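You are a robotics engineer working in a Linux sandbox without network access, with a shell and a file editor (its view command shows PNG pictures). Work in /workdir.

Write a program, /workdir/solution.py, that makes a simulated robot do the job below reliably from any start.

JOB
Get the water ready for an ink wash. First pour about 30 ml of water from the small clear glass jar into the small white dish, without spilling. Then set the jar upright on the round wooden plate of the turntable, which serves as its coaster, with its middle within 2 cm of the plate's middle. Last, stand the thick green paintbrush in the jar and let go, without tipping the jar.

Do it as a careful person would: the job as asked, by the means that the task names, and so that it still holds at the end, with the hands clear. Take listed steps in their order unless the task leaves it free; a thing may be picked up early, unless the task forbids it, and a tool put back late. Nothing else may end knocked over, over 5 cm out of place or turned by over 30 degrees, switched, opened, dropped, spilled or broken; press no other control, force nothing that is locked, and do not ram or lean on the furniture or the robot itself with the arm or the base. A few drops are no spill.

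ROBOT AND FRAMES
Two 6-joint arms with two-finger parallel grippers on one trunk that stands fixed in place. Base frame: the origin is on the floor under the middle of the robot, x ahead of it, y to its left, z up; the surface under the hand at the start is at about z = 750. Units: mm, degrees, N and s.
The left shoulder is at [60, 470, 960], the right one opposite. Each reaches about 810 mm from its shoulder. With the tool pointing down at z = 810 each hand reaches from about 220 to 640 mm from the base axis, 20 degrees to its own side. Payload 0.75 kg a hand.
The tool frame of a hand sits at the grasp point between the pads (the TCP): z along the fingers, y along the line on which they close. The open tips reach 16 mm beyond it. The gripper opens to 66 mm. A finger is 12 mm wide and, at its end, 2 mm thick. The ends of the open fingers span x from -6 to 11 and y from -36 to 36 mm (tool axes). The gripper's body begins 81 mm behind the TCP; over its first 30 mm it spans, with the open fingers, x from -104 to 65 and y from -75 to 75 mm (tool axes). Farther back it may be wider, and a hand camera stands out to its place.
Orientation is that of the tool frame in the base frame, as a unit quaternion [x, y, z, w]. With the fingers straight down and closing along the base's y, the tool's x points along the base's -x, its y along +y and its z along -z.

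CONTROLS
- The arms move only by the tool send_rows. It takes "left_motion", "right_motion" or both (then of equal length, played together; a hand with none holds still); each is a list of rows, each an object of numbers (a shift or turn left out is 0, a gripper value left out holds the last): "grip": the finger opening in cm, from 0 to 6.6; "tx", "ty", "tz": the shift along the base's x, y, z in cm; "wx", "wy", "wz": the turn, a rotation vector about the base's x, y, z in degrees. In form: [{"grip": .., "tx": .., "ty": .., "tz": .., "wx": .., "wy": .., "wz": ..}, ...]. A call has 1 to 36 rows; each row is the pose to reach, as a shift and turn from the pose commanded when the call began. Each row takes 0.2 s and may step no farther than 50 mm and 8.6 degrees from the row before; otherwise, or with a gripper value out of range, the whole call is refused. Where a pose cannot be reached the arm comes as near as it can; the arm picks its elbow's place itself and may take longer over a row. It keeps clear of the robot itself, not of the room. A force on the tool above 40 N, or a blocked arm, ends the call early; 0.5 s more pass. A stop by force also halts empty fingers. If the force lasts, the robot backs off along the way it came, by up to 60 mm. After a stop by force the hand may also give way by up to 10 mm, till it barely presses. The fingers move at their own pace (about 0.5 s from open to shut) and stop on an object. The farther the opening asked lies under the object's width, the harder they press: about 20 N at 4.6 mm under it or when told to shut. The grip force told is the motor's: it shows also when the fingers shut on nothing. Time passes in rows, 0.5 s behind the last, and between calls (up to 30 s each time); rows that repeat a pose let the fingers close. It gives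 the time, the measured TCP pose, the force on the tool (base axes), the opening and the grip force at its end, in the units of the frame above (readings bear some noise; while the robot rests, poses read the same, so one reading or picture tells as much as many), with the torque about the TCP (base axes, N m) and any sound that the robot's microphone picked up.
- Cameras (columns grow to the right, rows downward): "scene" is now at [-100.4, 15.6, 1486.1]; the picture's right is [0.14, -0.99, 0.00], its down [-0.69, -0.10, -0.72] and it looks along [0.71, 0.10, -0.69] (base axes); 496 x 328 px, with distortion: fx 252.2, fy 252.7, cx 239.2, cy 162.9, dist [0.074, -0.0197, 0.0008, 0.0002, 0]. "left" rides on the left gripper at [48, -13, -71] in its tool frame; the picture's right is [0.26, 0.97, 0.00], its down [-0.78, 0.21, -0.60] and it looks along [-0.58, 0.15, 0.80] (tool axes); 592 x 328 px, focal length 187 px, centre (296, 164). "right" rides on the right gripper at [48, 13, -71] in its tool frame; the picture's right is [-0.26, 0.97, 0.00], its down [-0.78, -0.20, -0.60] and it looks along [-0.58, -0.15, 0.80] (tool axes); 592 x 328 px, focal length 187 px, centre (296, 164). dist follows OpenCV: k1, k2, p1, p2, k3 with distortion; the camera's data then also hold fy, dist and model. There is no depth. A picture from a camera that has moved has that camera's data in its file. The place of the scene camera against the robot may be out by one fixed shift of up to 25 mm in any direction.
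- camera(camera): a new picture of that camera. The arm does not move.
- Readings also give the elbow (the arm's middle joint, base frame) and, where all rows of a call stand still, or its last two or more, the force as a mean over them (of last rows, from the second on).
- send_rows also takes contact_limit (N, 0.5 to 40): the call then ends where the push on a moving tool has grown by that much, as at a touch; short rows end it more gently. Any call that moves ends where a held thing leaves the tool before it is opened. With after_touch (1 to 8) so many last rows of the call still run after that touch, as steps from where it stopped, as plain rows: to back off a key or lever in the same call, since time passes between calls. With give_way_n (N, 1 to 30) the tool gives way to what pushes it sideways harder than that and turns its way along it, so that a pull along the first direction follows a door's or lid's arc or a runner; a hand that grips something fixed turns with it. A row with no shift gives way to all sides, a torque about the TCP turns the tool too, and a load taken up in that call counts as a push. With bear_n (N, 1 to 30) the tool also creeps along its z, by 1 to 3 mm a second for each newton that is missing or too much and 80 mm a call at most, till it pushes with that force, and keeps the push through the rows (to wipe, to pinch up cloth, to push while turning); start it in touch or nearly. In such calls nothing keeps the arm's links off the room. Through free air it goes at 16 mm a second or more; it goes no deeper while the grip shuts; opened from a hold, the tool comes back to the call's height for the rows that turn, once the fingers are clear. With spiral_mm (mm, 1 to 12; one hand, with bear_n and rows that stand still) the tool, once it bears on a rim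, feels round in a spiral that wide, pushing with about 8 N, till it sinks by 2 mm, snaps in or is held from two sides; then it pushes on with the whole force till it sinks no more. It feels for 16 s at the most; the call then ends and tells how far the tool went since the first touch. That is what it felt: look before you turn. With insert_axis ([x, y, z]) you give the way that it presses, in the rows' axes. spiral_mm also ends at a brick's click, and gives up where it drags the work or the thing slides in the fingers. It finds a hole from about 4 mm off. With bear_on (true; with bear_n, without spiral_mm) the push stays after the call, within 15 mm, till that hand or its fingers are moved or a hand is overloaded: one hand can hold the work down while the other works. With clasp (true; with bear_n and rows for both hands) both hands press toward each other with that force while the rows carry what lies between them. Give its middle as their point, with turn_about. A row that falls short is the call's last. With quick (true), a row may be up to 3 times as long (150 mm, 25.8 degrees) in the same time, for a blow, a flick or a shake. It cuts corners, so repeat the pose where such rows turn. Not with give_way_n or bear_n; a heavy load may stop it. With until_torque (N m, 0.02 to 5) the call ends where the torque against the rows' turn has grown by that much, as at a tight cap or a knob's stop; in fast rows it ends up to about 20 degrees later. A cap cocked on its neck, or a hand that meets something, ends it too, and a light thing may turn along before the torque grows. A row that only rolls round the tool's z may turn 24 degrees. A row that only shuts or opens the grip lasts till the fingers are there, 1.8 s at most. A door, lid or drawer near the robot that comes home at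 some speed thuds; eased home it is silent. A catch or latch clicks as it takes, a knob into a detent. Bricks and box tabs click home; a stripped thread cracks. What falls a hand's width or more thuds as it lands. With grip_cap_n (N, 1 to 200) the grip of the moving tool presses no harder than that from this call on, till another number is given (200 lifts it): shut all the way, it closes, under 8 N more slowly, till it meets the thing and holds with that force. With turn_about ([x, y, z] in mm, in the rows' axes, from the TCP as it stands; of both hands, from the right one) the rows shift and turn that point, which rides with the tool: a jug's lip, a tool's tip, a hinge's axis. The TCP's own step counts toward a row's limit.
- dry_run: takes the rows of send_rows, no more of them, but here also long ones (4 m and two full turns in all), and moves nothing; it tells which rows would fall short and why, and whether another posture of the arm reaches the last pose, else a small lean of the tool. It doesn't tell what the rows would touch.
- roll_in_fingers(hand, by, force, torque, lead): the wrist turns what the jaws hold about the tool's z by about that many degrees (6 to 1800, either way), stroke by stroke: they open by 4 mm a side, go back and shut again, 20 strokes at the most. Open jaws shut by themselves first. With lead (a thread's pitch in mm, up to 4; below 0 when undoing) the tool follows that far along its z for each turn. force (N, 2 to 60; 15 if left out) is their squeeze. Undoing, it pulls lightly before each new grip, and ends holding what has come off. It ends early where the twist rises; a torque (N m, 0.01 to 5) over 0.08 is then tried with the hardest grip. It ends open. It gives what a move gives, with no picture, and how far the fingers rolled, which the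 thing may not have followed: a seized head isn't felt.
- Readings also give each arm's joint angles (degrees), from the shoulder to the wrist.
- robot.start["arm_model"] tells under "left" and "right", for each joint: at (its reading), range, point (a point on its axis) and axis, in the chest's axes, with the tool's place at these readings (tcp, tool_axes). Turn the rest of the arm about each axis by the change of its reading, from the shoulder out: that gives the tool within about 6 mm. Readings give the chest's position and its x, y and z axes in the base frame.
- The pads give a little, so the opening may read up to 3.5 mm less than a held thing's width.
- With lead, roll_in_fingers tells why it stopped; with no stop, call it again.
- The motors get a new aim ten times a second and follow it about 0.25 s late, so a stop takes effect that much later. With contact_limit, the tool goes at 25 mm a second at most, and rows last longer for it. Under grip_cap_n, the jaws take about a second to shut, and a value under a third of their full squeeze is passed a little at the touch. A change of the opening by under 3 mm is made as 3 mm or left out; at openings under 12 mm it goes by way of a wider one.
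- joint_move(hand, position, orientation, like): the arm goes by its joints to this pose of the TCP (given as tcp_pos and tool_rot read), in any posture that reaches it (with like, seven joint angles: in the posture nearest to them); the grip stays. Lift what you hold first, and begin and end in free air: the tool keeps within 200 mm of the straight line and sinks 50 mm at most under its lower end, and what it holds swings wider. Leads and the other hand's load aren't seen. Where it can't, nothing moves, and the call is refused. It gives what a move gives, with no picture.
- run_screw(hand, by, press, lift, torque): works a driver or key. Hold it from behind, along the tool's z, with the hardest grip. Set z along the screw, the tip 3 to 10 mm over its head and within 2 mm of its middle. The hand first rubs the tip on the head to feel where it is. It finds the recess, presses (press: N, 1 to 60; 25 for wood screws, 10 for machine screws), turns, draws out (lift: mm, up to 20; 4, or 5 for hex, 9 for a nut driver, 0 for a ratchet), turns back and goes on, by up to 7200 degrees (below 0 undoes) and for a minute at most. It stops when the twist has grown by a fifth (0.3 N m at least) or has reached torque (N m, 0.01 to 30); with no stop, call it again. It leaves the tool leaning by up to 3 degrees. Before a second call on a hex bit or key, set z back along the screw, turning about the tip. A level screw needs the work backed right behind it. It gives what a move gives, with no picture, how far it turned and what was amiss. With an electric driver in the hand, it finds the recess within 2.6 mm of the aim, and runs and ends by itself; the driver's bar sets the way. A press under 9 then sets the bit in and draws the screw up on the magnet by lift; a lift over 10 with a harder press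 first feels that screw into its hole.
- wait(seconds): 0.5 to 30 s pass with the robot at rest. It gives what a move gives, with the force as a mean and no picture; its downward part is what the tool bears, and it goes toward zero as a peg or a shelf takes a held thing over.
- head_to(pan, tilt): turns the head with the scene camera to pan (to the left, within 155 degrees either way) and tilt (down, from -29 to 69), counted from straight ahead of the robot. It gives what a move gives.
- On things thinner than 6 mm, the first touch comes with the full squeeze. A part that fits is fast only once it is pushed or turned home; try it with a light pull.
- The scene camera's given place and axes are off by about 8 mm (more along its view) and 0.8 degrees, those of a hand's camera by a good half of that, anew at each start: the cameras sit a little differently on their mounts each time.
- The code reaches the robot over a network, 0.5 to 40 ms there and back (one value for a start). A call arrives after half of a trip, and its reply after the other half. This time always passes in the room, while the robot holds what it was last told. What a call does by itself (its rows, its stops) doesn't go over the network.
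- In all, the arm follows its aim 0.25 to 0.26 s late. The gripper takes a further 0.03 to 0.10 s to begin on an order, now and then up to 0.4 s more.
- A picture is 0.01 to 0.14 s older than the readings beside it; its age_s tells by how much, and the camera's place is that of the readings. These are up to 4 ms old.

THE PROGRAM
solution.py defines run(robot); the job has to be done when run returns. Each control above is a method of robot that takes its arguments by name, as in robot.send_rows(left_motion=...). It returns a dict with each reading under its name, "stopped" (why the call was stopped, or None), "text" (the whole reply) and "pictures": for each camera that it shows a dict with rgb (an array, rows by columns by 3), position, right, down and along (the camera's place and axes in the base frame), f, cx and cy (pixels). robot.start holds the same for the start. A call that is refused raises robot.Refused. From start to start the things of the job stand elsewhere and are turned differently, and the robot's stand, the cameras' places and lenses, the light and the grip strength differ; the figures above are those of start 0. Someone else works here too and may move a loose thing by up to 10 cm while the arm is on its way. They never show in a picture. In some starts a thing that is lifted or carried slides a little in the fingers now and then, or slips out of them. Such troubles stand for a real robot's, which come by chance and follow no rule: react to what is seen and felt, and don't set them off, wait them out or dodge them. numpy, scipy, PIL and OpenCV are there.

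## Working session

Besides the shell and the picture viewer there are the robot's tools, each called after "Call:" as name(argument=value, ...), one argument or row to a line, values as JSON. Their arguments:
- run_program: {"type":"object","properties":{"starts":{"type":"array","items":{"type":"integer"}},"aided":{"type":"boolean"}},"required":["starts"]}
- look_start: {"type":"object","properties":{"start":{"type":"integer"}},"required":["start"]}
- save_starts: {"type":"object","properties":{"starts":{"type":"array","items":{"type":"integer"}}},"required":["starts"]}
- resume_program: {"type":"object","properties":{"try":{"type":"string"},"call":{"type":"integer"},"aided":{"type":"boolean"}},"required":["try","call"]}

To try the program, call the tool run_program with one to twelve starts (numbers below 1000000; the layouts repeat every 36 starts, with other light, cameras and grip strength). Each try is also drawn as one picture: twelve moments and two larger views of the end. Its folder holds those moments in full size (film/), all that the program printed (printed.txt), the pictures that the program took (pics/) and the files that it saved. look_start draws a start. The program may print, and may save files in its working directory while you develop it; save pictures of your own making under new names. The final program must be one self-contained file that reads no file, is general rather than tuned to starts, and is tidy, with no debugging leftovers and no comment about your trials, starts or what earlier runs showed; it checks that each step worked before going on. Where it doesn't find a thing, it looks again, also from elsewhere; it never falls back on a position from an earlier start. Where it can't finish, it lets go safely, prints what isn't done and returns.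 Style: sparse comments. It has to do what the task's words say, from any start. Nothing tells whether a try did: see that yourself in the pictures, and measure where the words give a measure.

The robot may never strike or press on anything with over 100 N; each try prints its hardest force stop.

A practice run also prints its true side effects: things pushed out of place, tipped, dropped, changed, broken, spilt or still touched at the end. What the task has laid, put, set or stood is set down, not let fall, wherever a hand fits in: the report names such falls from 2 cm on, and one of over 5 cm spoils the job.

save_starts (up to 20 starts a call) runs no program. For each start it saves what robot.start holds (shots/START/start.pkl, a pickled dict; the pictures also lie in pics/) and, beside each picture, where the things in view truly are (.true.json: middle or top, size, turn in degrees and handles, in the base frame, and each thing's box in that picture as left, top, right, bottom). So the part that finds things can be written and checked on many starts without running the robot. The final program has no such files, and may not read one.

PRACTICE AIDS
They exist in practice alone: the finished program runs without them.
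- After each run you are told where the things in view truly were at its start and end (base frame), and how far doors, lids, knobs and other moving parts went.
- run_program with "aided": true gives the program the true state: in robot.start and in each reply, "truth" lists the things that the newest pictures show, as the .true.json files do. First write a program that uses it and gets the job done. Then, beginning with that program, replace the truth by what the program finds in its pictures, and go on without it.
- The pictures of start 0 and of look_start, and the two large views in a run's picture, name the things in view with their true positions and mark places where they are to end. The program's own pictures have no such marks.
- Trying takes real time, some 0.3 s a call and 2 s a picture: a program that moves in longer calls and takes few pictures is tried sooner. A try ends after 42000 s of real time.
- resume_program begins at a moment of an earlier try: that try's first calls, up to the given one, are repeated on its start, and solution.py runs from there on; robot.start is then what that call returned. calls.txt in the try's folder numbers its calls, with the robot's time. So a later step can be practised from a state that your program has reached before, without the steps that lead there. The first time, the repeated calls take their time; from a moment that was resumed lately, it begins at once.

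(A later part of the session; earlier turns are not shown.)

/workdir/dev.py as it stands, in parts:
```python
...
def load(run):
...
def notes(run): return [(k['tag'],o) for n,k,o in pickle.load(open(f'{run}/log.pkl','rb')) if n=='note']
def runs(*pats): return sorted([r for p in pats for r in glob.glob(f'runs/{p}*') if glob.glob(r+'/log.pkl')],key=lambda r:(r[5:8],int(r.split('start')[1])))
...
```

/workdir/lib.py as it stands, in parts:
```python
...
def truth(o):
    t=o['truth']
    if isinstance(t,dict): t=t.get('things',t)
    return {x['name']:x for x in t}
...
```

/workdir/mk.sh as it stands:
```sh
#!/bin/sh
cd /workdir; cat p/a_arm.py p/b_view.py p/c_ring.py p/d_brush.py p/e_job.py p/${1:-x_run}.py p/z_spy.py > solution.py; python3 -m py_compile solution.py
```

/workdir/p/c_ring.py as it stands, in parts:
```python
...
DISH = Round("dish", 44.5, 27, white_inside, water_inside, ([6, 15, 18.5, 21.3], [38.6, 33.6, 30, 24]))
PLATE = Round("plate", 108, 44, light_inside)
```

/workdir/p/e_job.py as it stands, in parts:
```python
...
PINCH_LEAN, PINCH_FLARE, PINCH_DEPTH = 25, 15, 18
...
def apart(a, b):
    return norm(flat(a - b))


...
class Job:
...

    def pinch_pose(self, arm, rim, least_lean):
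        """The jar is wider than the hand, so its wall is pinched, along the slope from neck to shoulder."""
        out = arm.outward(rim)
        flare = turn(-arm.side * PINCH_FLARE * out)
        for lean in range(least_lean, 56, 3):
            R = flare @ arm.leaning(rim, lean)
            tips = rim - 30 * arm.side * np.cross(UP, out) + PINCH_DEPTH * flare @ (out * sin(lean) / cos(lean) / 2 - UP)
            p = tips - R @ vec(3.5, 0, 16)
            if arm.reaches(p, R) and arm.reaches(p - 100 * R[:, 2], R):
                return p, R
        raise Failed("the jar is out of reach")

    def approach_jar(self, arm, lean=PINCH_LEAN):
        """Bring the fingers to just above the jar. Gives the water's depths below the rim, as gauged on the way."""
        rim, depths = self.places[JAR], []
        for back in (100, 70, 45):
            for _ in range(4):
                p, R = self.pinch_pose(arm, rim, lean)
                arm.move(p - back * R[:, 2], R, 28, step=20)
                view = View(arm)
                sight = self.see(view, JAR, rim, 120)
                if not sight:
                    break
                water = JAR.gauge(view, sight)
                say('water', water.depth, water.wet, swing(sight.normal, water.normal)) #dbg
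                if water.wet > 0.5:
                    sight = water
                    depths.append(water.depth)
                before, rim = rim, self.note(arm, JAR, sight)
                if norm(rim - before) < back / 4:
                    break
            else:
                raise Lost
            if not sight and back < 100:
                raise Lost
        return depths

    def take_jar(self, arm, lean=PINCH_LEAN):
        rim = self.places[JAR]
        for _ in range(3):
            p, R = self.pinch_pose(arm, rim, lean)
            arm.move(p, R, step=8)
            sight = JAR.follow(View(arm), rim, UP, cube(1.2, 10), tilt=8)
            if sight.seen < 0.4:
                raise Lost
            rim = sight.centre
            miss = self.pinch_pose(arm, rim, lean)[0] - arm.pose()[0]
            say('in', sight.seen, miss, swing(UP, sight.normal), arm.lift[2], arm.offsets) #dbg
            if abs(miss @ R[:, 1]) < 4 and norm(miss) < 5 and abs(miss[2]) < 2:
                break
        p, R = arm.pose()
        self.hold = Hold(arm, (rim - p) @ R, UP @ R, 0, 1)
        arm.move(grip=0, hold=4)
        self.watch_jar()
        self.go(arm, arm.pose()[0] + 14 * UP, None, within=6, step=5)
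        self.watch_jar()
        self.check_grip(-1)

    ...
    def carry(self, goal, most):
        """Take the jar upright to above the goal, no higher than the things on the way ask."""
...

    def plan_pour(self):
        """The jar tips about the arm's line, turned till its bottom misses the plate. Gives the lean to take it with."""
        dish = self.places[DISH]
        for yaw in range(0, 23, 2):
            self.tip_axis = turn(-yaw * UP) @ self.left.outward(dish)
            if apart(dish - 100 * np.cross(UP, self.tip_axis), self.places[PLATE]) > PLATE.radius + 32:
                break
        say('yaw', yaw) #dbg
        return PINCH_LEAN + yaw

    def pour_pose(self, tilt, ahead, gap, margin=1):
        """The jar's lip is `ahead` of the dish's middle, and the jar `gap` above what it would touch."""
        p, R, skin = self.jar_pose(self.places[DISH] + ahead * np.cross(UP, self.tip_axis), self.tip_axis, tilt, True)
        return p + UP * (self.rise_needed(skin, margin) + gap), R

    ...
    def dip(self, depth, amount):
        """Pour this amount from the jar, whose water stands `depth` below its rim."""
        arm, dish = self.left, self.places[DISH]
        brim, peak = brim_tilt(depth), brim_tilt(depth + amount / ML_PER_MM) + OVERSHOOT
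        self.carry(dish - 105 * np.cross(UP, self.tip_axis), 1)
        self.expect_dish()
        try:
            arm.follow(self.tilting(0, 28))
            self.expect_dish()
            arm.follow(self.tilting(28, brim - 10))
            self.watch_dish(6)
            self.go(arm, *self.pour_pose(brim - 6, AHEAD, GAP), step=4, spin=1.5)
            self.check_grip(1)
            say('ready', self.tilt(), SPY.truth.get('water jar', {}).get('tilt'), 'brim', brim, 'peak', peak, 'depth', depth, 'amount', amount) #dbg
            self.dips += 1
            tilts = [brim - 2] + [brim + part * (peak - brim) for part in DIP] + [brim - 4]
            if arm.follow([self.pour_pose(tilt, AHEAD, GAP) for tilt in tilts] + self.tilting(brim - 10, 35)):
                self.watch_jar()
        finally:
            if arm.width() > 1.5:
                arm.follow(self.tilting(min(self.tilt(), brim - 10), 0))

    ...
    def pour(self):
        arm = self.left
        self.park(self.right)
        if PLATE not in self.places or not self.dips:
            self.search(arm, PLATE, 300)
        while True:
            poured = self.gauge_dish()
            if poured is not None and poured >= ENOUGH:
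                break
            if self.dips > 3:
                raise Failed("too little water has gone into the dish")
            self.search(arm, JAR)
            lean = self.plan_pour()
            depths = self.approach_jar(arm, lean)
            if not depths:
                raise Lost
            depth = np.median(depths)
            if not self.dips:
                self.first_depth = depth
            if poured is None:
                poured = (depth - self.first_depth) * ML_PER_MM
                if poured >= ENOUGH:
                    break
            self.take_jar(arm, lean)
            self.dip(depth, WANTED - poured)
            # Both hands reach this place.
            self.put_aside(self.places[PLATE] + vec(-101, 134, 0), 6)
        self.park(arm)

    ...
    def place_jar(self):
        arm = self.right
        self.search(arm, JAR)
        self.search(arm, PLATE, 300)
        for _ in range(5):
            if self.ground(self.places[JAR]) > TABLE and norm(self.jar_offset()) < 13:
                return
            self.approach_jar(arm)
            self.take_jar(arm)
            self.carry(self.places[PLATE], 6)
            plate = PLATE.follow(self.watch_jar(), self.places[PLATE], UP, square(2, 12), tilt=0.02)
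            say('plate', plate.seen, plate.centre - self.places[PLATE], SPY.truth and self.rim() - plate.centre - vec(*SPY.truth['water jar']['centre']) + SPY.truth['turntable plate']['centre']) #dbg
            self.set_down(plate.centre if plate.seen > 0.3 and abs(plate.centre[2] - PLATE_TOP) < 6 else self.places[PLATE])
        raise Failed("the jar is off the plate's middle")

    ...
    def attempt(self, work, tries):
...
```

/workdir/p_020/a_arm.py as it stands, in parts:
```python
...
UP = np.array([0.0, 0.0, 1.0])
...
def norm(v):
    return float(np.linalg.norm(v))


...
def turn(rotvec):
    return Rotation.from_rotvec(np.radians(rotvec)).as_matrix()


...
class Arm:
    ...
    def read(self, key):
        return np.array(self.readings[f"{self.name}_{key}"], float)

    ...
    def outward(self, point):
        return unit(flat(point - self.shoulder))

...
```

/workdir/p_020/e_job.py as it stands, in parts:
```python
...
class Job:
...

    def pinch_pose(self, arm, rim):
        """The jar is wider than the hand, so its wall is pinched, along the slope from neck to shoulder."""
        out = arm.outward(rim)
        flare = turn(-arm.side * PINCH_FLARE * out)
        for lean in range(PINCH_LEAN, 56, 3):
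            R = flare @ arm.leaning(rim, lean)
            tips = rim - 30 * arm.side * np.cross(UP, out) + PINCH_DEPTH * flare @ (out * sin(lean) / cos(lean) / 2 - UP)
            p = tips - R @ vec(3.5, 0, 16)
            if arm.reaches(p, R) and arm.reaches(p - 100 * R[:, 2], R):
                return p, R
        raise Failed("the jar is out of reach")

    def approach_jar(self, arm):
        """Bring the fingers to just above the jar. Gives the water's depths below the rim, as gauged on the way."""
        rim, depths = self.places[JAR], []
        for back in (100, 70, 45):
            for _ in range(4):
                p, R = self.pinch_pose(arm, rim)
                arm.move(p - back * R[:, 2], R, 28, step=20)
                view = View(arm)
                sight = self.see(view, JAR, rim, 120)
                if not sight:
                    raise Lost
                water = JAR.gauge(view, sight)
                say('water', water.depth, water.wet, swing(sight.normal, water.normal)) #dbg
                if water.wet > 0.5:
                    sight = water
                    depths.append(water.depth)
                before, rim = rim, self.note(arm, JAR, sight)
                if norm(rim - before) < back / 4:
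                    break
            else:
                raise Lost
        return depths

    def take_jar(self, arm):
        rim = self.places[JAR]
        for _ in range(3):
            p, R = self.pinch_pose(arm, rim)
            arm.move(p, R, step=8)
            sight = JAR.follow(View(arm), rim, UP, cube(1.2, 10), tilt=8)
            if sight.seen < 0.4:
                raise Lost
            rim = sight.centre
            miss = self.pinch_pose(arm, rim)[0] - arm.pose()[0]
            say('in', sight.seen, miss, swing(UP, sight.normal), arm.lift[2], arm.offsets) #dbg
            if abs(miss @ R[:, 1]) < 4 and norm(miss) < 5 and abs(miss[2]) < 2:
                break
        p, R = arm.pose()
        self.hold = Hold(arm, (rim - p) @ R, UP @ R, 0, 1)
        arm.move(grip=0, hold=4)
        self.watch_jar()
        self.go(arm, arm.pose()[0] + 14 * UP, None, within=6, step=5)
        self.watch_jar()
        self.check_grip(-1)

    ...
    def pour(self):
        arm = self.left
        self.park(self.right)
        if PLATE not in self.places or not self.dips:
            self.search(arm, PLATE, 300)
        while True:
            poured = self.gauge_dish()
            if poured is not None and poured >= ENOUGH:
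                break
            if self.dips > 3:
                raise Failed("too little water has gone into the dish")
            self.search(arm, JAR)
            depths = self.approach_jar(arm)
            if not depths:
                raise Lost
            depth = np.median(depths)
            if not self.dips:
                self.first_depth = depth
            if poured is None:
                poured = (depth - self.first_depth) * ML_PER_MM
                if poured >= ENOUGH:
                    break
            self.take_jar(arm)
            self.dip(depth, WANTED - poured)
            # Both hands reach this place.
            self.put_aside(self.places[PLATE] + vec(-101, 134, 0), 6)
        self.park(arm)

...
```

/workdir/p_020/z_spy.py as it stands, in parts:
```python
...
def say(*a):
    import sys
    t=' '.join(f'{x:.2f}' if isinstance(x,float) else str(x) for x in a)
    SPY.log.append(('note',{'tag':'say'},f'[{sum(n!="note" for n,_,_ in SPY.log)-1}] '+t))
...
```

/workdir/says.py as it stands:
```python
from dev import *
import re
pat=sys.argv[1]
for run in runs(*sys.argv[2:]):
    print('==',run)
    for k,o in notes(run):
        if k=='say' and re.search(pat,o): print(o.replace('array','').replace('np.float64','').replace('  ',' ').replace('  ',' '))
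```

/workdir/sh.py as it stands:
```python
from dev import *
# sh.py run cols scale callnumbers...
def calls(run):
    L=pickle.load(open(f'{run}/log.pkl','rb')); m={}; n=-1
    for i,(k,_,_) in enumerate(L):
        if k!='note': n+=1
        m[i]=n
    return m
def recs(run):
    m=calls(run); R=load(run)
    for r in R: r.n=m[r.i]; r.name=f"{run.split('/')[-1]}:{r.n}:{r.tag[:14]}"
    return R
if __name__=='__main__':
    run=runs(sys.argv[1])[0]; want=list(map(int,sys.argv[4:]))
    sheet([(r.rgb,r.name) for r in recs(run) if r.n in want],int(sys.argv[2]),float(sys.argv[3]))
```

View /workdir/runs/022_start53/film.png

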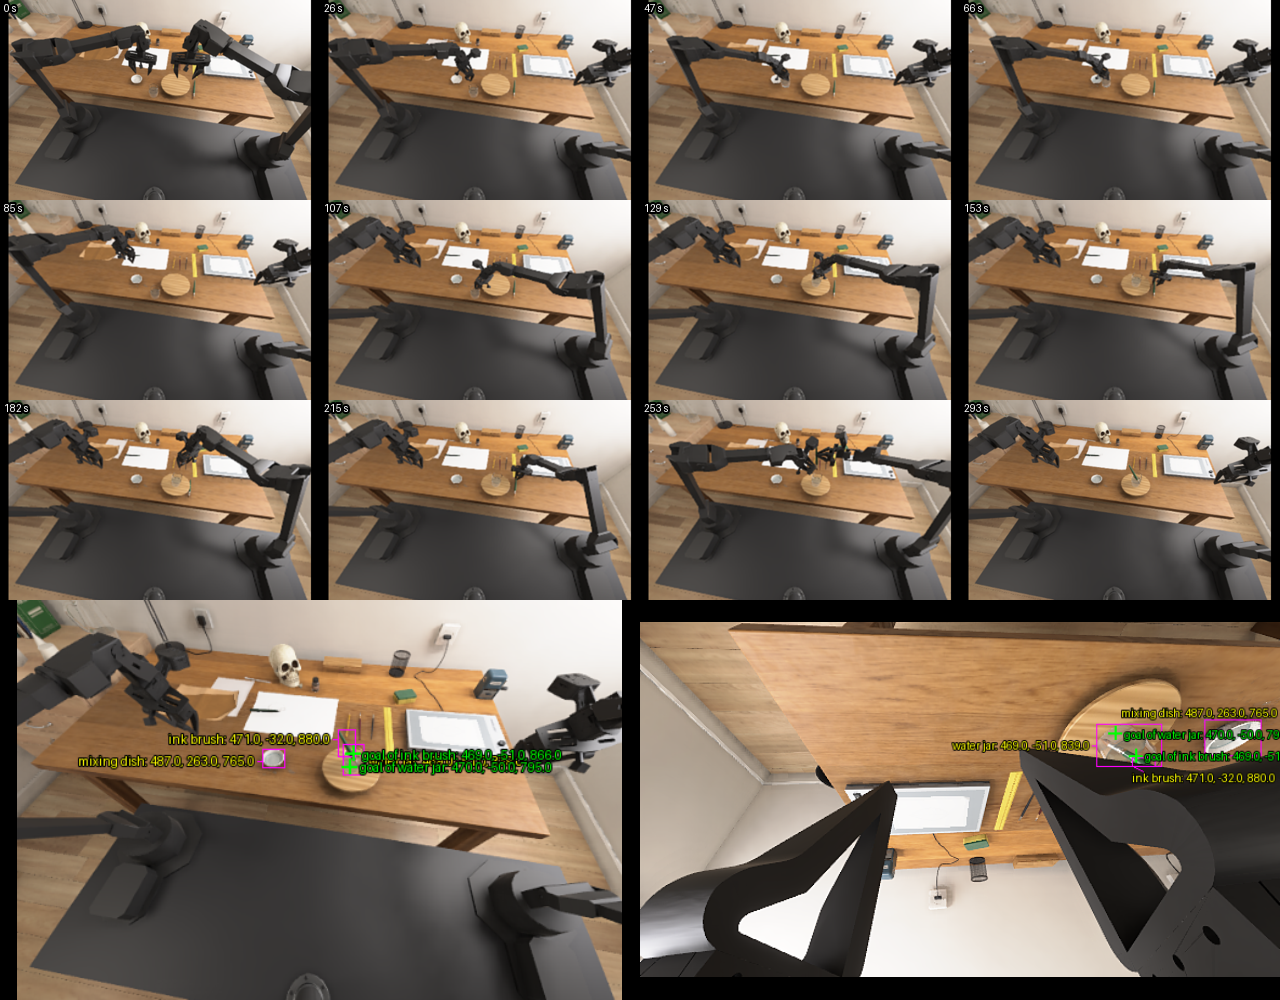

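```bash
cd /workdir && cat > p/x_pour.py <<'E'

def run(robot):
    job=Job(robot)
    c=robot.truth['mixing dish']['centre']
    if c[1]>120:
        d=job.dip
        job.dip=lambda depth,amount: d(depth,amount if job.dips else 17)
    job.attempt(job.pour,6)
E
./mk.sh x_pour; cat raw.py lip.py
```

```text
from sh import *
it=[]
for run in runs(*sys.argv[1:]):
    var=next((o.split('VAR')[1] for k,o in notes(run) if 'VAR' in o),'')
    r=[r for r in recs(run) if r.tag.startswith('search<gauge')][-1]
    f=r.rgb.astype(np.float32); f=np.clip(f+1.2*(f-cv2.GaussianBlur(f,(0,0),6)),0,255)
    it.append((var,f,run[5:8]+':'+run.split('start')[1]+var[:40]))
it.sort(key=lambda x:x[0])
sheet([x[1:] for x in it],4,1.75,(180,0,430,175))
from sh import *
import re
S=code('a_arm')
for run in runs(*sys.argv[1:]):
    L=pickle.load(open(run+'/log.pkl','rb')); T={}; var=''
    for k,a,o in L:
        if k=='note':
            if 'VAR' in o: var=o.split('VAR')[1][:30]
            if '] ready' in o:
                j=T['water jar']; d=np.array(T['mixing dish']['centre'],float); out=S.unit(S.flat(d-[60,470,0])); l=np.cross(S.UP,out); t=j['tilt']
                lip=np.array(j['centre'])+(44*S.sin(t)+30*S.cos(t))*l+S.UP*(44*S.cos(t)-30*S.sin(t)); e=lip-d-14*S.UP
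                print(run[5:],var,'tilt',t,'along %.0f side %.0f h %.0f'%(e@l,e@out,e[2]),'foot',j['foot_top_z'][0],'az %.0f'%np.degrees(np.arctan2(out[1],out[0])))
            continue
        t=o.get('truth') or []; t=t.get('things',t) if isinstance(t,dict) else t
        T.update({x['name']:x for x in t})
```

Call:
run_program(
  starts=[27,63,99,135,64,65,66,67],
  aided=true,
)

```text
start 27: the program ran to its end; ended at 82 s after 54 calls; force stops 0; side effects: none; picture: runs/023_start27/film.png
truly, at the start (base frame, mm): water jar middle [338.0, 121.0, 794.0], turned 48.0 degrees; mixing dish middle [494.0, 99.0, 765.0], turned 2.0 degrees; turntable top [420.0, -100.0, 795.0], turned -90.0 degrees; ink brush middle [420.0, -250.0, 756.0], turned -90.0 degrees; turntable plate middle [420.0, -100.0, 788.0], turned to -0.0 degrees (shut 0.0, open 360.0)
truly, at the end (base frame, mm): water jar middle [303.0, 38.0, 794.0], turned 37.0 degrees; mixing dish middle [494.0, 99.0, 765.0], turned 2.0 degrees; turntable top [420.0, -100.0, 795.0], turned -90.0 degrees; ink brush middle [420.0, -250.0, 756.0], turned -90.0 degrees; turntable plate middle [420.0, -100.0, 788.0], turned to 0.0 degrees (shut 0.0, open 360.0)
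truly, parts that move: turntable plate turns from 0 (shut) to 360 (open) degrees: -0 at the start, -0 to -0 on the way, 0 at the end

start 63: the program ran to its end; ended at 222 s after 167 calls; force stops 0; side effects: something was spilt; picture: runs/023_start63/film.png
truly, at the start (base frame, mm): water jar middle [338.0, 121.0, 794.0], turned 48.0 degrees; mixing dish middle [494.0, 99.0, 765.0], turned 2.0 degrees; turntable top [420.0, -100.0, 795.0], turned -90.0 degrees; ink brush middle [420.0, -250.0, 756.0], turned -90.0 degrees; turntable plate middle [420.0, -100.0, 788.0], turned to -0.0 degrees (shut 0.0, open 360.0)
truly, at the end (base frame, mm): water jar middle [419.0, 109.0, 794.0], turned -76.0 degrees; mixing dish middle [512.0, 100.0, 765.0], turned -11.0 degrees; turntable top [420.0, -100.0, 795.0], turned -121.0 degrees; ink brush middle [420.0, -250.0, 756.0], turned -90.0 degrees; turntable plate middle [420.0, -100.0, 788.0], turned to -31.2 degrees (shut 0.0, open 360.0); model turntable middle [420.0, -100.0, 765.0], turned -90.0 degrees; graphite pencil middle [716.0, -73.0, 754.0], turned -2.0 degrees; drawing sheet middle [750.0, 196.0, 750.0], its own corners [[602.0, 401.0, 750.0], [600.0, -9.0, 758.0], [898.0, -10.0, 754.0], [898.0, 410.0, 754.0]], 100% lying open; dip pen middle [715.0, -127.0, 754.0], turned 95.0 degrees; drawing pen middle [747.0, 326.0, 756.0], turned -173.0 degrees
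truly, parts that move: turntable plate turns from 0 (shut) to 360 (open) degrees: -0 at the start, -31.2 to -0 on the way, -31.2 at the end
recover 37 ['dip', 'expect_dish', 'watch_dish', 'check_grip']
recover 73 ['take_jar', 'watch_jar']
recover 101 ['take_jar']
recover 127 ['take_jar']
recover 147 ['approach_jar']
recover 167 ['approach_jar']
Traceback (most recent call last):
  File "solution.py", line 1180, in run
    try: _run(s)
         ~~~~^^^
  File "solution.py", line 1134, in run
    job.attempt(job.pour,6)
    ~~~~~~~~~~~^^^^^^^^^^^^
  File "solution.py", line 1112, in attempt
    raise Failed("things kept slipping or moving")
<run_path>.Failed: things kept slipping or moving

start 99: the program ran to its end; ended at 236 s after 174 calls; force stops 0; side effects: spilled 107 ml or g; spilled 7 ml, which were soaked up; something was spilt; picture: runs/023_start99/film.png
truly, at the start (base frame, mm): water jar middle [338.0, 121.0, 794.0], turned 48.0 degrees; mixing dish middle [494.0, 99.0, 765.0], turned 2.0 degrees; turntable top [420.0, -100.0, 795.0], turned -90.0 degrees; ink brush middle [420.0, -250.0, 756.0], turned -90.0 degrees; turntable plate middle [420.0, -100.0, 788.0], turned to -0.0 degrees (shut 0.0, open 360.0)
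truly, at the end (base frame, mm): water jar middle [295.0, 12.0, 794.0], turned 19.0 degrees; mixing dish middle [494.0, 99.0, 765.0], turned 2.0 degrees; turntable top [416.0, -119.0, 795.0], turned -89.0 degrees; ink brush middle [420.0, -250.0, 756.0], turned -90.0 degrees; turntable plate middle [416.0, -119.0, 788.0], turned to 2.8 degrees (shut 0.0, open 360.0)
truly, parts that move: turntable plate turns from 0 (shut) to 360 (open) degrees: -0 at the start, -2.5 to 2.8 on the way, 2.8 at the end
recover 23 ['take_jar']
recover 49 ['take_jar']
recover 75 ['take_jar']
recover 142 []
recover 158 []
recover 174 []
Traceback (most recent call last):
  File "solution.py", line 1180, in run
    try: _run(s)
         ~~~~^^^
  File "solution.py", line 1134, in run
    job.attempt(job.pour,6)
    ~~~~~~~~~~~^^^^^^^^^^^^
  File "solution.py", line 1112, in attempt
    raise Failed("things kept slipping or moving")
<run_path>.Failed: things kept slipping or moving

start 135: the program ran to its end; ended at 120 s after 88 calls; force stops 0; side effects: none; picture: runs/023_start135/film.png
truly, at the start (base frame, mm): water jar middle [338.0, 121.0, 794.0], turned 48.0 degrees; mixing dish middle [494.0, 99.0, 765.0], turned 2.0 degrees; turntable top [420.0, -100.0, 795.0], turned -90.0 degrees; ink brush middle [420.0, -250.0, 756.0], turned -90.0 degrees; turntable plate middle [420.0, -100.0, 788.0], turned to -0.0 degrees (shut 0.0, open 360.0)
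truly, at the end (base frame, mm): water jar middle [315.0, 26.0, 794.0], turned 34.0 degrees; mixing dish middle [494.0, 99.0, 765.0], turned 2.0 degrees; turntable top [420.0, -100.0, 795.0], turned -90.0 degrees; ink brush middle [420.0, -250.0, 756.0], turned -90.0 degrees; turntable plate middle [420.0, -100.0, 788.0], turned to -0.0 degrees (shut 0.0, open 360.0)
truly, parts that move: turntable plate turns from 0 (shut) to 360 (open) degrees: -0 at the start, -0 to -0 on the way, -0 at the end
recover 23 ['take_jar']

start 64: the program ran to its end; ended at 88 s after 57 calls; force stops 0; side effects: none; picture: runs/023_start64/film.png
truly, at the start (base frame, mm): water jar middle [429.0, 172.0, 794.0], turned -57.0 degrees; mixing dish middle [583.0, 265.0, 765.0], turned -174.0 degrees; turntable top [520.0, -100.0, 795.0], turned -90.0 degrees; ink brush middle [520.0, -250.0, 756.0], turned -90.0 degrees; turntable plate middle [520.0, -100.0, 788.0], turned to -0.0 degrees (shut 0.0, open 360.0)
truly, at the end (base frame, mm): water jar middle [424.0, 38.0, 794.0], turned -71.0 degrees; mixing dish middle [583.0, 265.0, 765.0], turned -174.0 degrees; turntable top [520.0, -100.0, 795.0], turned -90.0 degrees; ink brush middle [520.0, -250.0, 756.0], turned -90.0 degrees
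truly, parts that move: turntable plate turns from 0 (shut) to 360 (open) degrees: -0 at the start, -0 to -0 on the way, -0 at the end

start 65: the program ran to its end; ended at 150 s after 102 calls; force stops 0; side effects: none; picture: runs/023_start65/film.png
truly, at the start (base frame, mm): water jar middle [570.0, 94.0, 794.0], turned -25.0 degrees; mixing dish middle [542.0, 245.0, 765.0], turned -26.0 degrees; turntable top [520.0, -50.0, 795.0], turned -90.0 degrees; ink brush middle [520.0, -200.0, 756.0], turned -90.0 degrees; turntable plate middle [520.0, -50.0, 788.0], turned to -0.0 degrees (shut 0.0, open 360.0)
truly, at the end (base frame, mm): water jar middle [411.0, 86.0, 794.0], turned -44.0 degrees; mixing dish middle [542.0, 245.0, 765.0], turned -26.0 degrees; turntable top [520.0, -50.0, 795.0], turned -90.0 degrees; ink brush middle [520.0, -200.0, 756.0], turned -90.0 degrees
truly, parts that move: turntable plate turns from 0 (shut) to 360 (open) degrees: -0 at the start, -0 to -0 on the way, -0 at the end

start 66: the program ran to its end; ended at 89 s after 57 calls; force stops 0; side effects: none; picture: runs/023_start66/film.png
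truly, at the start (base frame, mm): water jar middle [435.0, 83.0, 794.0], turned -78.0 degrees; mixing dish middle [460.0, 202.0, 765.0], turned 178.0 degrees; turntable top [470.0, -100.0, 795.0], turned -90.0 degrees; ink brush middle [470.0, -250.0, 756.0], turned -90.0 degrees; turntable plate middle [470.0, -100.0, 788.0], turned to -0.0 degrees (shut 0.0, open 360.0)
truly, at the end (base frame, mm): water jar middle [364.0, 27.0, 794.0], turned -80.0 degrees; mixing dish middle [460.0, 202.0, 765.0], turned 178.0 degrees; turntable top [470.0, -100.0, 795.0], turned -90.0 degrees; ink brush middle [470.0, -250.0, 756.0], turned -90.0 degrees; turntable plate middle [470.0, -100.0, 788.0], turned to -0.0 degrees (shut 0.0, open 360.0)
truly, parts that move: turntable plate turns from 0 (shut) to 360 (open) degrees: -0 at the start, -0 to -0 on the way, -0 at the end

start 67: the program ran to its end; ended at 91 s after 65 calls; force stops 0; side effects: none; picture: runs/023_start67/film.png
truly, at the start (base frame, mm): water jar middle [470.0, 159.0, 794.0], turned -20.0 degrees; mixing dish middle [379.0, 284.0, 765.0], turned -23.0 degrees; turntable top [420.0, -50.0, 795.0], turned -90.0 degrees; ink brush middle [420.0, -200.0, 756.0], turned -90.0 degrees; turntable plate middle [420.0, -50.0, 788.0], turned to -0.0 degrees (shut 0.0, open 360.0); graphite pencil middle [716.0, -23.0, 754.0], turned -2.0 degrees
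truly, at the end (base frame, mm): water jar middle [312.0, 81.0, 794.0], turned -55.0 degrees; mixing dish middle [379.0, 284.0, 765.0], turned -23.0 degrees; turntable top [420.0, -50.0, 795.0], turned -90.0 degrees; ink brush middle [420.0, -200.0, 756.0], turned -90.0 degrees
truly, parts that move: turntable plate turns from 0 (shut) to 360 (open) degrees: -0 at the start, -0 to -0 on the way, -0 at the end
```

```bash
cd /workdir && python3 says.py 'yaw|\] in |ready|GAUGE' 023 | cut -c1-150 | head -70; python3 - <<'E'
import pickle
for s in (99,63):
  L=pickle.load(open(f'/workdir/runs/023_start{s}/log.pkl','rb')); n=-1
  for k,a,o in L:
    if k=='note': continue
    n+=1
    if 14<=n<=37-(s==99)*12 and k=='send_rows': print(n,a['tag'][:12],len(a.get('left_motion',[])),o['left_tcp_pos'],o['left_joint angles'],[(x['centre'],x['tilt']) for x in (o.get('truth') or []) if x['name']=='water jar'])
E
rm -f v/a.png; python3 sh.py 023_start99 3 0.9 15 17 19 21 23 49
```

```text
== runs/023_start27
[13] yaw 12
[21] in 0.50 [-1.1 2.2 -0.7] [ 0.6 -1.7 0. ] -4.76 [ 0. 0.4 -1.3 2.3 0.4 -1.1]
[33] ready 46.06 47 brim 52.29 peak 62.39 depth 36.60 amount 30
[52] GAUGE 1.00 11.99 28.76
== runs/023_start63
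[13] yaw 10
[21] in 0.54 [-3.8 7.4 3.3] [ 1.5 -0.4 0. ] -1.80 [ 0. 0.3 -1. 2.1 0. -2.2]
[23] in 0.50 [-11.6 11.7 5.5] [ 6.7 -2.7 0. ] -1.80 [ 0. 0.3 -1. 2.1 0. -2.2]
[25] in 0.45 [-34.4 31.8 22.4] [ 4. 2.6 -0. ] -1.80 [ 0. 0.3 -1. 2.1 0. -2.2]
[60] yaw 12
[68] in 0.63 [ 8.1 -7.2 -5.6] [-0.2 -0.8 0. ] -0.74 [ 0. 0.7 -1.4 2. 0.4 -1.1]
[70] in 0.43 [-29.3 33.1 17.5] [ 5.8 2. -0. ] -0.74 [ 0. 0.7 -1.4 2. 0.4 -1.1]
[72] in 0.64 [ 8.3 -16.8 -14.3] [-3.7 -3.6 0. ] -0.74 [ 0. 0.7 -1.4 2. 0.4 -1.1]
[89] yaw 14
[97] in 0.47 [-9.5 -0.7 10. ] [-2.2 1.3 0. ] -0.32 [ 0. 0.8 -1.6 1.8 0.4 -1.2]
[99] in 0.56 [ 3.9 2.9 -6. ] [ 1.5 -3.4 0. ] -0.32 [ 0. 0.8 -1.6 1.8 0.4 -1.2]
[115] yaw 14
[123] in 0.56 [-15.2 2.2 2. ] [-0.3 2.1 0. ] -0.44 [ 0. 0.7 -1.4 2. 0.5 -1.6]
[125] in 0.42 [ 2.7 -11.4 8.5] [-4. -1.2 0. ] -0.44 [ 0. 0.7 -1.4 2. 0.5 -1.6]
[141] yaw 16
[161] yaw 16
== runs/023_start64
[15] yaw 0
[23] in 0.90 [-1.6 -0.3 1.8] [ 1. -1.1 0. ] 0.34 [ 0. 0.3 -0.2 1.4 0.2 -2.4]
[36] ready 48.06 49 brim 53.89 peak 61.53 depth 38.79 amount 17
[55] GAUGE 1.00 12.60 26.40
== runs/023_start65
[15] yaw 0
[23] in 0.78 [1.5 2. 3.1] [ 0.7 -1.1 0. ] 0.39 [ 0. -0.1 0. 2.4 2. -1. ]
[25] in 0.86 [-0.9 0.1 1.8] [ 0.9 -0.6 0. ] 0.39 [ 0. -0.1 0. 2.4 2. -1. ]
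[40] ready 48.19 48 brim 53.94 peak 61.58 depth 38.86 amount 17
[58] GAUGE 1.00 13.99 21.20
[62] yaw 0
[70] in 0.92 [-0. -1.1 0.4] [ 0.8 -1.2 0. ] 0.02 [ 0. 0.1 -0.3 2.3 1.3 -0.3]
[82] ready 51.05 52 brim 56.95 peak 62.93 depth 43.50 amount 8.80
[100] GAUGE 1.00 11.19 31.90
== runs/023_start66
[15] yaw 0
[23] in 0.75 [3. 0.9 0.5] [ 0.6 -0.2 0. ] 0.97 [ 0. -0. 0.2 1.6 0.5 1.5]
[37] ready 47.26 48 brim 54.12 peak 61.73 depth 39.12 amount 17
[55] GAUGE 0.98 13.36 23.52
== runs/023_start67
[17] yaw 0
[25] in 0.80 [1.5 1.3 2.9] [ 1.1 -1.2 0. ] -0.09 [ 0. -0.1 0.2 2.3 2.7 0.6]
[27] in 0.97 [-4. 0.2 -1.7] [ 1. -0.5 0. ] -0.09 [ 0. -0.1 0.2 2.3 2.7 0.6]
[43] ready 48.61 49 brim 54.38 peak 61.96 depth 39.50 amount 17
[63] GAUGE 1.00 13.34 23.59
== runs/023_start99
[13] yaw 12
[21] in 0.52 [-3.8 5.9 0.8] [ 1.8 1. -0. ] -2.05 [ 0. 0.2 -0.5 1.7 -0.2 -0.9]
[37] yaw 14
[45] in 0.61 [-0.3 1. -2.2] [ 1.4 -0.9 0. ] -2.42 [ 0. 0.5 -1. 1.5 -0.1 -0.6]
[47] in 0.52 [-7.2 9.2 1.5] [ 2.1 1.1 -0. ] -2.42 [ 0. 0.5 -1. 1.5 -0.1 -0.6]
[63] yaw 16
[71] in 0.57 [-1.2 5.4 -3.1] [ 1.8 -0.4 0. ] -4.29 [ 0. 0.5 -1. 1.6 0.5 -0.1]
[73] in 0.50 [-2. 6.3 -0.9] [-1.2 -2.7 0. ] -4.29 [ 0. 0.5 -1. 1.6 0.5 -0.1]
[89] yaw 16
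[97] in 0.64 [ 1.9 -0.2 -3.6] [-0.5 -0.6 0. ] -2.94 [ 0. 0.7 -1.5 1.7 0.6 -0.6]
[99] in 0.68 [ 0.8 1.1 -2.5] [-0.6 -0.4 0. ] -2.94 [ 0. 0.7 -1.5 1.7 0.6 -0.6]
[101] in 0.61 [-8.1 11.1 1.8] [ 1.5 -0.1 0. ] -2.94 [ 0. 0.7 -1.5 1.7 0.6 -0.6]
[117] ready 47.56 56 brim 52.86 peak 62.82 depth 37.36 amount 30
[132] GAUGE 1.00 17.46 9.47
[136] yaw 16
[148] GAUGE 1.00 17.44 9.56
[152] yaw 16
[164] GAUGE 1.00 17.40 9.66
[168] yaw 16
== runs/023_start135
[13] yaw 10
14 approach_jar 5 [289.6, 161.5, 914.5] [45.3, -4.2, 0.0, 134.7, 51.6, 20.2, -48.1] [([338.0, 121.0, 794.0], 0)]
16 approach_jar 2 [295.7, 145.7, 885.2] [46.4, 3.0, 0.0, 132.8, 62.6, 17.4, -56.4] [([338.0, 121.0, 794.0], 0)]
18 approach_jar 2 [302.6, 128.4, 868.3] [47.8, 8.3, 0.0, 130.2, 70.9, 15.3, -64.8] [([338.0, 121.0, 794.0], 0)]
20 take_jar<pou 6 [312.4, 102.2, 836.7] [49.8, 16.8, 0.0, 125.8, 89.2, 12.9, -82.7] [([338.0, 121.0, 794.0], 0)]
22 take_jar<pou 1 [307.3, 108.5, 839.2] [49.6, 15.4, 0.0, 127.6, 90.8, 13.3, -83.5] [([336.0, 124.0, 796.0], 4)]
24 free_hands<a 7 [310.9, 109.0, 938.1] [49.4, 1.9, 0.0, 121.3, 34.1, 23.6, -24.7] [([336.0, 122.0, 794.0], 0)]
25 park<pour 0 [311.2, 109.1, 938.4] [49.4, 1.9, 0.0, 121.2, 33.8, 23.6, -24.5] [([336.0, 122.0, 794.0], 0)]
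14 approach_jar 5 [294.2, 159.2, 916.3] [45.5, -3.3, 0.0, 132.0, 42.6, 22.1, -38.5] [([338.0, 121.0, 794.0], 0)]
16 approach_jar 2 [300.2, 143.6, 884.6] [46.1, 4.1, 0.0, 130.5, 54.1, 19.1, -48.8] [([338.0, 121.0, 794.0], 0)]
18 approach_jar 2 [302.6, 129.3, 868.0] [47.7, 8.4, 0.0, 128.7, 59.2, 17.0, -53.1] [([338.0, 121.0, 794.0], 0)]
20 take_jar<pou 7 [314.3, 98.6, 833.0] [49.8, 18.0, 0.0, 123.3, 73.7, 13.7, -66.0] [([338.0, 121.0, 794.0], 0)]
22 take_jar<pou 2 [310.5, 107.0, 839.1] [49.4, 15.9, 0.0, 125.1, 72.4, 14.0, -65.1] [([338.0, 122.0, 794.0], 0)]
24 take_jar<pou 3 [297.9, 119.0, 844.0] [49.7, 12.9, 0.0, 128.3, 70.4, 14.1, -62.6] [([332.0, 125.0, 797.0], 7)]
26 take_jar<pou 5 [297.4, 118.8, 846.1] [49.8, 12.5, 0.0, 128.5, 70.2, 14.1, -62.5] [([318.0, 135.0, 795.0], 1)]
28 go<take_jar 3 [298.5, 118.2, 854.3] [49.7, 11.4, 0.0, 127.6, 61.7, 15.0, -53.6] [([315.0, 129.0, 799.0], 10)]
30 go<carry 9 [300.7, 116.5, 898.3] [44.2, 7.5, 0.0, 136.3, 120.8, 30.0, -102.8] [([310.0, 103.0, 840.0], 35)]
31 go<carry 6 [355.1, 52.9, 893.1] [45.5, 19.5, 0.0, 118.4, 113.9, 26.8, -93.6] [([365.0, 39.0, 836.0], 35)]
32 go<carry 6 [416.5, -10.0, 898.9] [45.7, 30.9, 0.0, 96.8, 95.8, 23.7, -73.2] [([426.0, -1.0, 845.0], 14)]
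35 dip<pour 14 [480.5, 26.8, 911.3] [34.2, 36.8, 0.0, 92.5, 106.0, 42.8, -64.4] [([469.0, 8.0, 857.0], 50)]
37 dip<pour 17 [406.0, 16.4, 933.4] [46.6, 22.0, 0.0, 100.6, 68.9, 18.9, -54.4] [([415.0, 20.0, 875.0], 21)]
```

View /workdir/v/a.png

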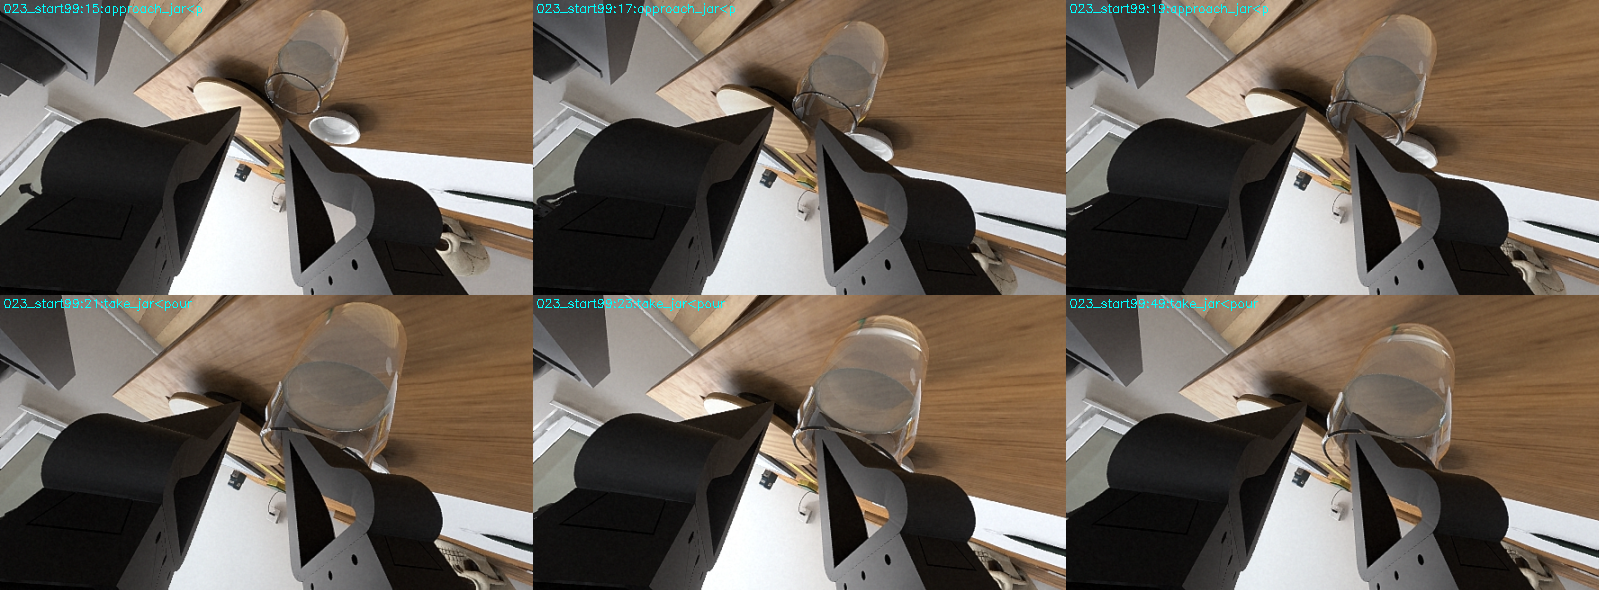

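```bash
cd /workdir && python3 - <<'E'
def sub(f,a,b):
    s=open(f).read(); assert s.count(a)==1,(a,s.count(a)); open(f,'w').write(s.replace(a,b))
e='p/e_job.py'
sub(e,"def pinch_pose(self, arm, rim, least_lean):","def pinch_pose(self, arm, rim):")
sub(e,"for lean in range(least_lean, 56, 3):","for lean in range(PINCH_LEAN, 56, 3):")
sub(e,"def approach_jar(self, arm, lean=PINCH_LEAN):","def approach_jar(self, arm):")
sub(e,"def take_jar(self, arm, lean=PINCH_LEAN):","def take_jar(self, arm):")
s=open(e).read(); s=s.replace("self.pinch_pose(arm, rim, lean)","self.pinch_pose(arm, rim)"); open(e,'w').write(s)
sub(e,'''            lean = self.plan_pour()
            depths = self.approach_jar(arm, lean)
''','''            depths = self.approach_jar(arm)
''')
sub(e,"self.take_jar(arm, lean)","self.take_jar(arm)")
s=open(e).read(); a=s.index('    def plan_pour'); b=s.index('    def pour_pose')
open(e,'w').write(s[:a]+'''    def choose_tip_axis(self):
        """The jar tips about the arm's line to the dish, turned till the jar's bottom misses the plate."""
        dish = self.places[DISH]
        for yaw in range(0, 17, 2):
            self.tip_axis = turn(-yaw * UP) @ self.left.outward(dish)
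            if apart(dish - 100 * np.cross(UP, self.tip_axis), self.places[PLATE]) > PLATE.radius + 30:
                break
        say('yaw', yaw) #dbg

'''+s[b:])
sub(e,'''        self.carry(dish - 105''','''        self.choose_tip_axis()
        self.carry(dish - 105''')
E
cat > t43.py <<'E'
from sh import *
import re
num=lambda s:[float(x) for x in re.findall(r'-?\d+\.?\d*',s)]
for run in runs(*sys.argv[1:]):
    I=[];H=[]
    for k,o in notes(run):
        if '] in ' in o:
            v=num(o); I.append('%.2f/%.0f/%.0f'%(v[1],np.linalg.norm(v[2:5]),np.linalg.norm(v[5:8])))
        if '] held' in o:
            v=num(o); H.append((v[1],v[8]-v[-1],v[10]))
    H=np.array(H)
    if len(H): print(run[5:].replace('_start',':'),' '.join(I[:9]),'| held min %.2f med %.2f tilterr %.0f wet %.2f'%(H[:,0].min(),np.median(H[:,0]),np.abs(H[:,1]).max(),np.median(H[:,2])))
E
python3 t43.py 018 019 020 021 023; python3 says.py 'held' 023_start63 023_start99 | cut -c1-170
```

```text
018:36 0.89/2/1 0.76/2/1 0.78/3/1 0.88/2/1 | held min 0.40 med 0.49 tilterr 1 wet 0.55
018:37 0.71/1/2 0.71/2/1 | held min 0.43 med 0.53 tilterr 1 wet 0.60
018:38 0.83/2/1 0.75/3/1 0.83/2/1 | held min 0.38 med 0.47 tilterr 2 wet 0.55
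018:39 0.55/9/2 0.76/12/3 0.90/3/1 0.80/3/1 0.82/3/1 | held min 0.45 med 0.50 tilterr 4 wet 0.55
019:40 0.85/2/2 | held min 0.64 med 0.68 tilterr 1 wet 0.54
019:41 0.67/5/1 0.50/15/2 0.73/12/1 0.76/4/1 0.68/4/1 0.82/2/1 | held min 0.43 med 0.49 tilterr 2 wet 0.52
019:42 0.90/2/1 | held min 0.59 med 0.62 tilterr 1 wet 0.57
019:43 0.81/3/1 0.91/3/1 | held min 0.66 med 0.69 tilterr 2 wet 0.54
019:44 0.83/3/1 0.86/2/1 0.92/2/1 | held min 0.52 med 0.59 tilterr 1 wet 0.58
019:45 0.97/1/2 | held min 0.64 med 0.67 tilterr 1 wet 0.55
019:46 0.86/2/1 | held min 0.56 med 0.64 tilterr 2 wet 0.48
019:47 0.86/2/2 | held min 0.56 med 0.58 tilterr 2 wet 0.58
019:48 0.82/3/2 | held min 0.59 med 0.62 tilterr 2 wet 0.60
019:49 0.89/3/2 0.92/2/2 0.95/5/1 0.87/2/1 | held min 0.57 med 0.59 tilterr 3 wet 0.48
019:50 0.84/2/1 | held min 0.56 med 0.57 tilterr 1 wet 0.59
019:51 0.80/3/2 0.85/1/2 0.73/1/2 | held min 0.47 med 0.59 tilterr 2 wet 0.53
020:52 0.83/4/2 0.88/2/2 0.69/3/1 0.69/2/1 | held min 0.38 med 0.64 tilterr 1 wet 0.58
020:53 0.83/2/2 0.76/1/1 | held min 0.42 med 0.59 tilterr 2 wet 0.58
020:54 0.80/3/1 0.90/1/1 0.66/2/1 0.66/2/2 | held min 0.45 med 0.63 tilterr 1 wet 0.59
020:55 0.91/2/1 0.89/2/1 0.69/2/2 0.57/5/1 | held min 0.43 med 0.56 tilterr 1 wet 0.55
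020:63 0.75/2/4 0.83/2/2 | held min 0.49 med 0.61 tilterr 4 wet 0.56
020:69 0.73/4/1 0.85/4/1 0.81/3/1 0.74/2/3 | held min 0.47 med 0.52 tilterr 5 wet 0.54
020:70 0.95/2/3 0.87/3/1 0.80/3/1 0.86/3/1 0.87/1/1 | held min 0.43 med 0.47 tilterr 2 wet 0.56
020:75 0.73/4/3 0.92/5/3 0.75/6/3 0.82/2/2 | held min 0.54 med 0.64 tilterr 3 wet 0.66
021:53 0.88/2/2 0.86/1/1 | held min 0.47 med 0.57 tilterr 1 wet 0.58
021:56 0.78/2/1 0.73/3/1 | held min 0.40 med 0.43 tilterr 1 wet 0.57
021:57 0.78/2/2 0.85/3/3 0.88/1/3 | held min 0.45 med 0.56 tilterr 3 wet 0.55
021:58 0.89/3/2 0.76/1/2 | held min 0.50 med 0.59 tilterr 2 wet 0.54
021:59 0.80/2/2 0.86/2/2 0.76/2/1 | held min 0.47 med 0.64 tilterr 1 wet 0.58
021:60 0.57/10/5 0.80/7/2 0.85/2/1 0.82/2/2 | held min 0.57 med 0.64 tilterr 2 wet 0.53
021:61 0.78/2/2 0.74/1/1 | held min 0.36 med 0.52 tilterr 2 wet 0.52
021:62 0.83/2/1 0.90/1/1 | held min 0.61 med 0.64 tilterr 1 wet 0.49
021:63 0.73/3/4 0.82/1/2 0.82/3/2 0.89/2/2 0.83/3/2 0.79/1/1 | held min 0.54 med 0.59 tilterr 2 wet 0.57
021:99 0.78/3/4 0.90/1/2 0.89/1/2 0.87/2/2 | held min 0.56 med 0.63 tilterr 2 wet 0.52
023:27 0.50/3/2 | held min 0.26 med 0.40 tilterr 1 wet 0.59
023:63 0.54/9/2 0.50/17/7 0.45/52/5 0.63/12/1 0.43/48/6 0.64/24/5 0.47/14/3 0.56/8/4 0.56/15/2 | held min 0.24 med 0.40 tilterr 14 wet 0.18
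023:64 0.90/2/1 | held min 0.50 med 0.53 tilterr 2 wet 0.51
023:65 0.78/4/1 0.86/2/1 0.92/1/1 | held min 0.63 med 0.66 tilterr 1 wet 0.55
023:66 0.75/3/1 | held min 0.52 med 0.56 tilterr 1 wet 0.64
023:67 0.80/4/2 0.97/4/1 | held min 0.63 med 0.64 tilterr 1 wet 0.60
023:99 0.52/7/2 0.61/2/2 0.52/12/2 0.57/6/2 0.50/7/3 0.64/4/1 0.68/3/1 0.61/14/2 | held min 0.40 med 0.46 tilterr 12 wet 0.26
023:135 0.52/7/3 0.52/4/1 0.52/4/2 | held min 0.21 med 0.28 tilterr 4 wet 0.39
== runs/023_start63
[27] held 0.40 [ 8.2 25.9 -35.4] axis [-42.6 -15.7 -34.9] tilt 15.21 w 5.10 wet 0.18 37.06 true [[318.0, 135.0, 795.0], 1]
[29] held 0.43 [ 17.9 24. -37.8] axis [-38.4 -30.6 -29.5] tilt 23.69 w 4.30 wet 0.24 44.37 true [[314.0, 129.0, 799.0], 10]
[33] held 0.42 [ 18.5 24.2 -43. ] axis [-41.7 -29.1 -26.3] tilt 3.93 w 5.20 wet 0.14 37.07 true [[426.0, -1.0, 845.0], 14]
[34] held 0.33 [ 21.3 23.5 -46.3] axis [-42.9 -28.3 -25.3] tilt 5.68 w 5.20 wet 0.17 37.16 true [[427.0, -1.0, 845.0], 14]
[36] held 0.24 [ 5.3 25.5 1.1] axis [-41.6 -20.3 -33.7] tilt 37.41 w 3.90 wet 0.21 34.59 true [[469.0, 8.0, 858.0], 50]
== runs/023_start99
[103] held 0.40 [ 5.6 23.7 -24.7] axis [-37.4 -15.6 -40.5] tilt 1.99 w 7.10 wet 0.28 35.22 true [[331.0, 118.0, 794.0], 1]
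[105] held 0.43 [ 4.5 22.7 -28.3] axis [-31.3 -21.7 -42.8] tilt 7.56 w 5.40 wet 0.24 39.78 true [[334.0, 115.0, 803.0], 6]
[109] held 0.50 [ 4.1 22.6 -28.2] axis [-30.9 -21.9 -43. ] tilt 0.76 w 5.10 wet 0.33 32.23 true [[410.0, 24.0, 848.0], 7]
[110] held 0.42 [ 4.2 22.6 -28.1] axis [-31. -22.1 -42.8] tilt 0.94 w 5.10 wet 0.31 31.62 true [[409.0, 23.0, 849.0], 7]
[112] held 0.52 [ 3.9 22.6 -29.2] axis [-29.4 -23.7 -43.1] tilt 26.84 w 5.10 wet 0.22 51.35 true [[454.0, 50.0, 846.0], 35]
[114] held 0.43 [ 4.1 22.6 -29.9] axis [-29.2 -24.6 -42.7] tilt 41.66 w 5.10 wet 0.18 45.16 true [[441.0, 36.0, 843.0], 50]
[119] held 0.57 [ 2.6 22. -30.6] axis [-23. -28.5 -44.1] tilt 29.76 w 4.10 wet 0.29 49.66 true [[432.0, 34.0, 823.0], 42]
[122] held 0.52 [ 2.6 21.8 -31.1] axis [-22.4 -29.1 -44. ] tilt 1.34 w 3.70 wet 0.19 34.50 true [[305.0, 20.0, 855.0], 12]
```

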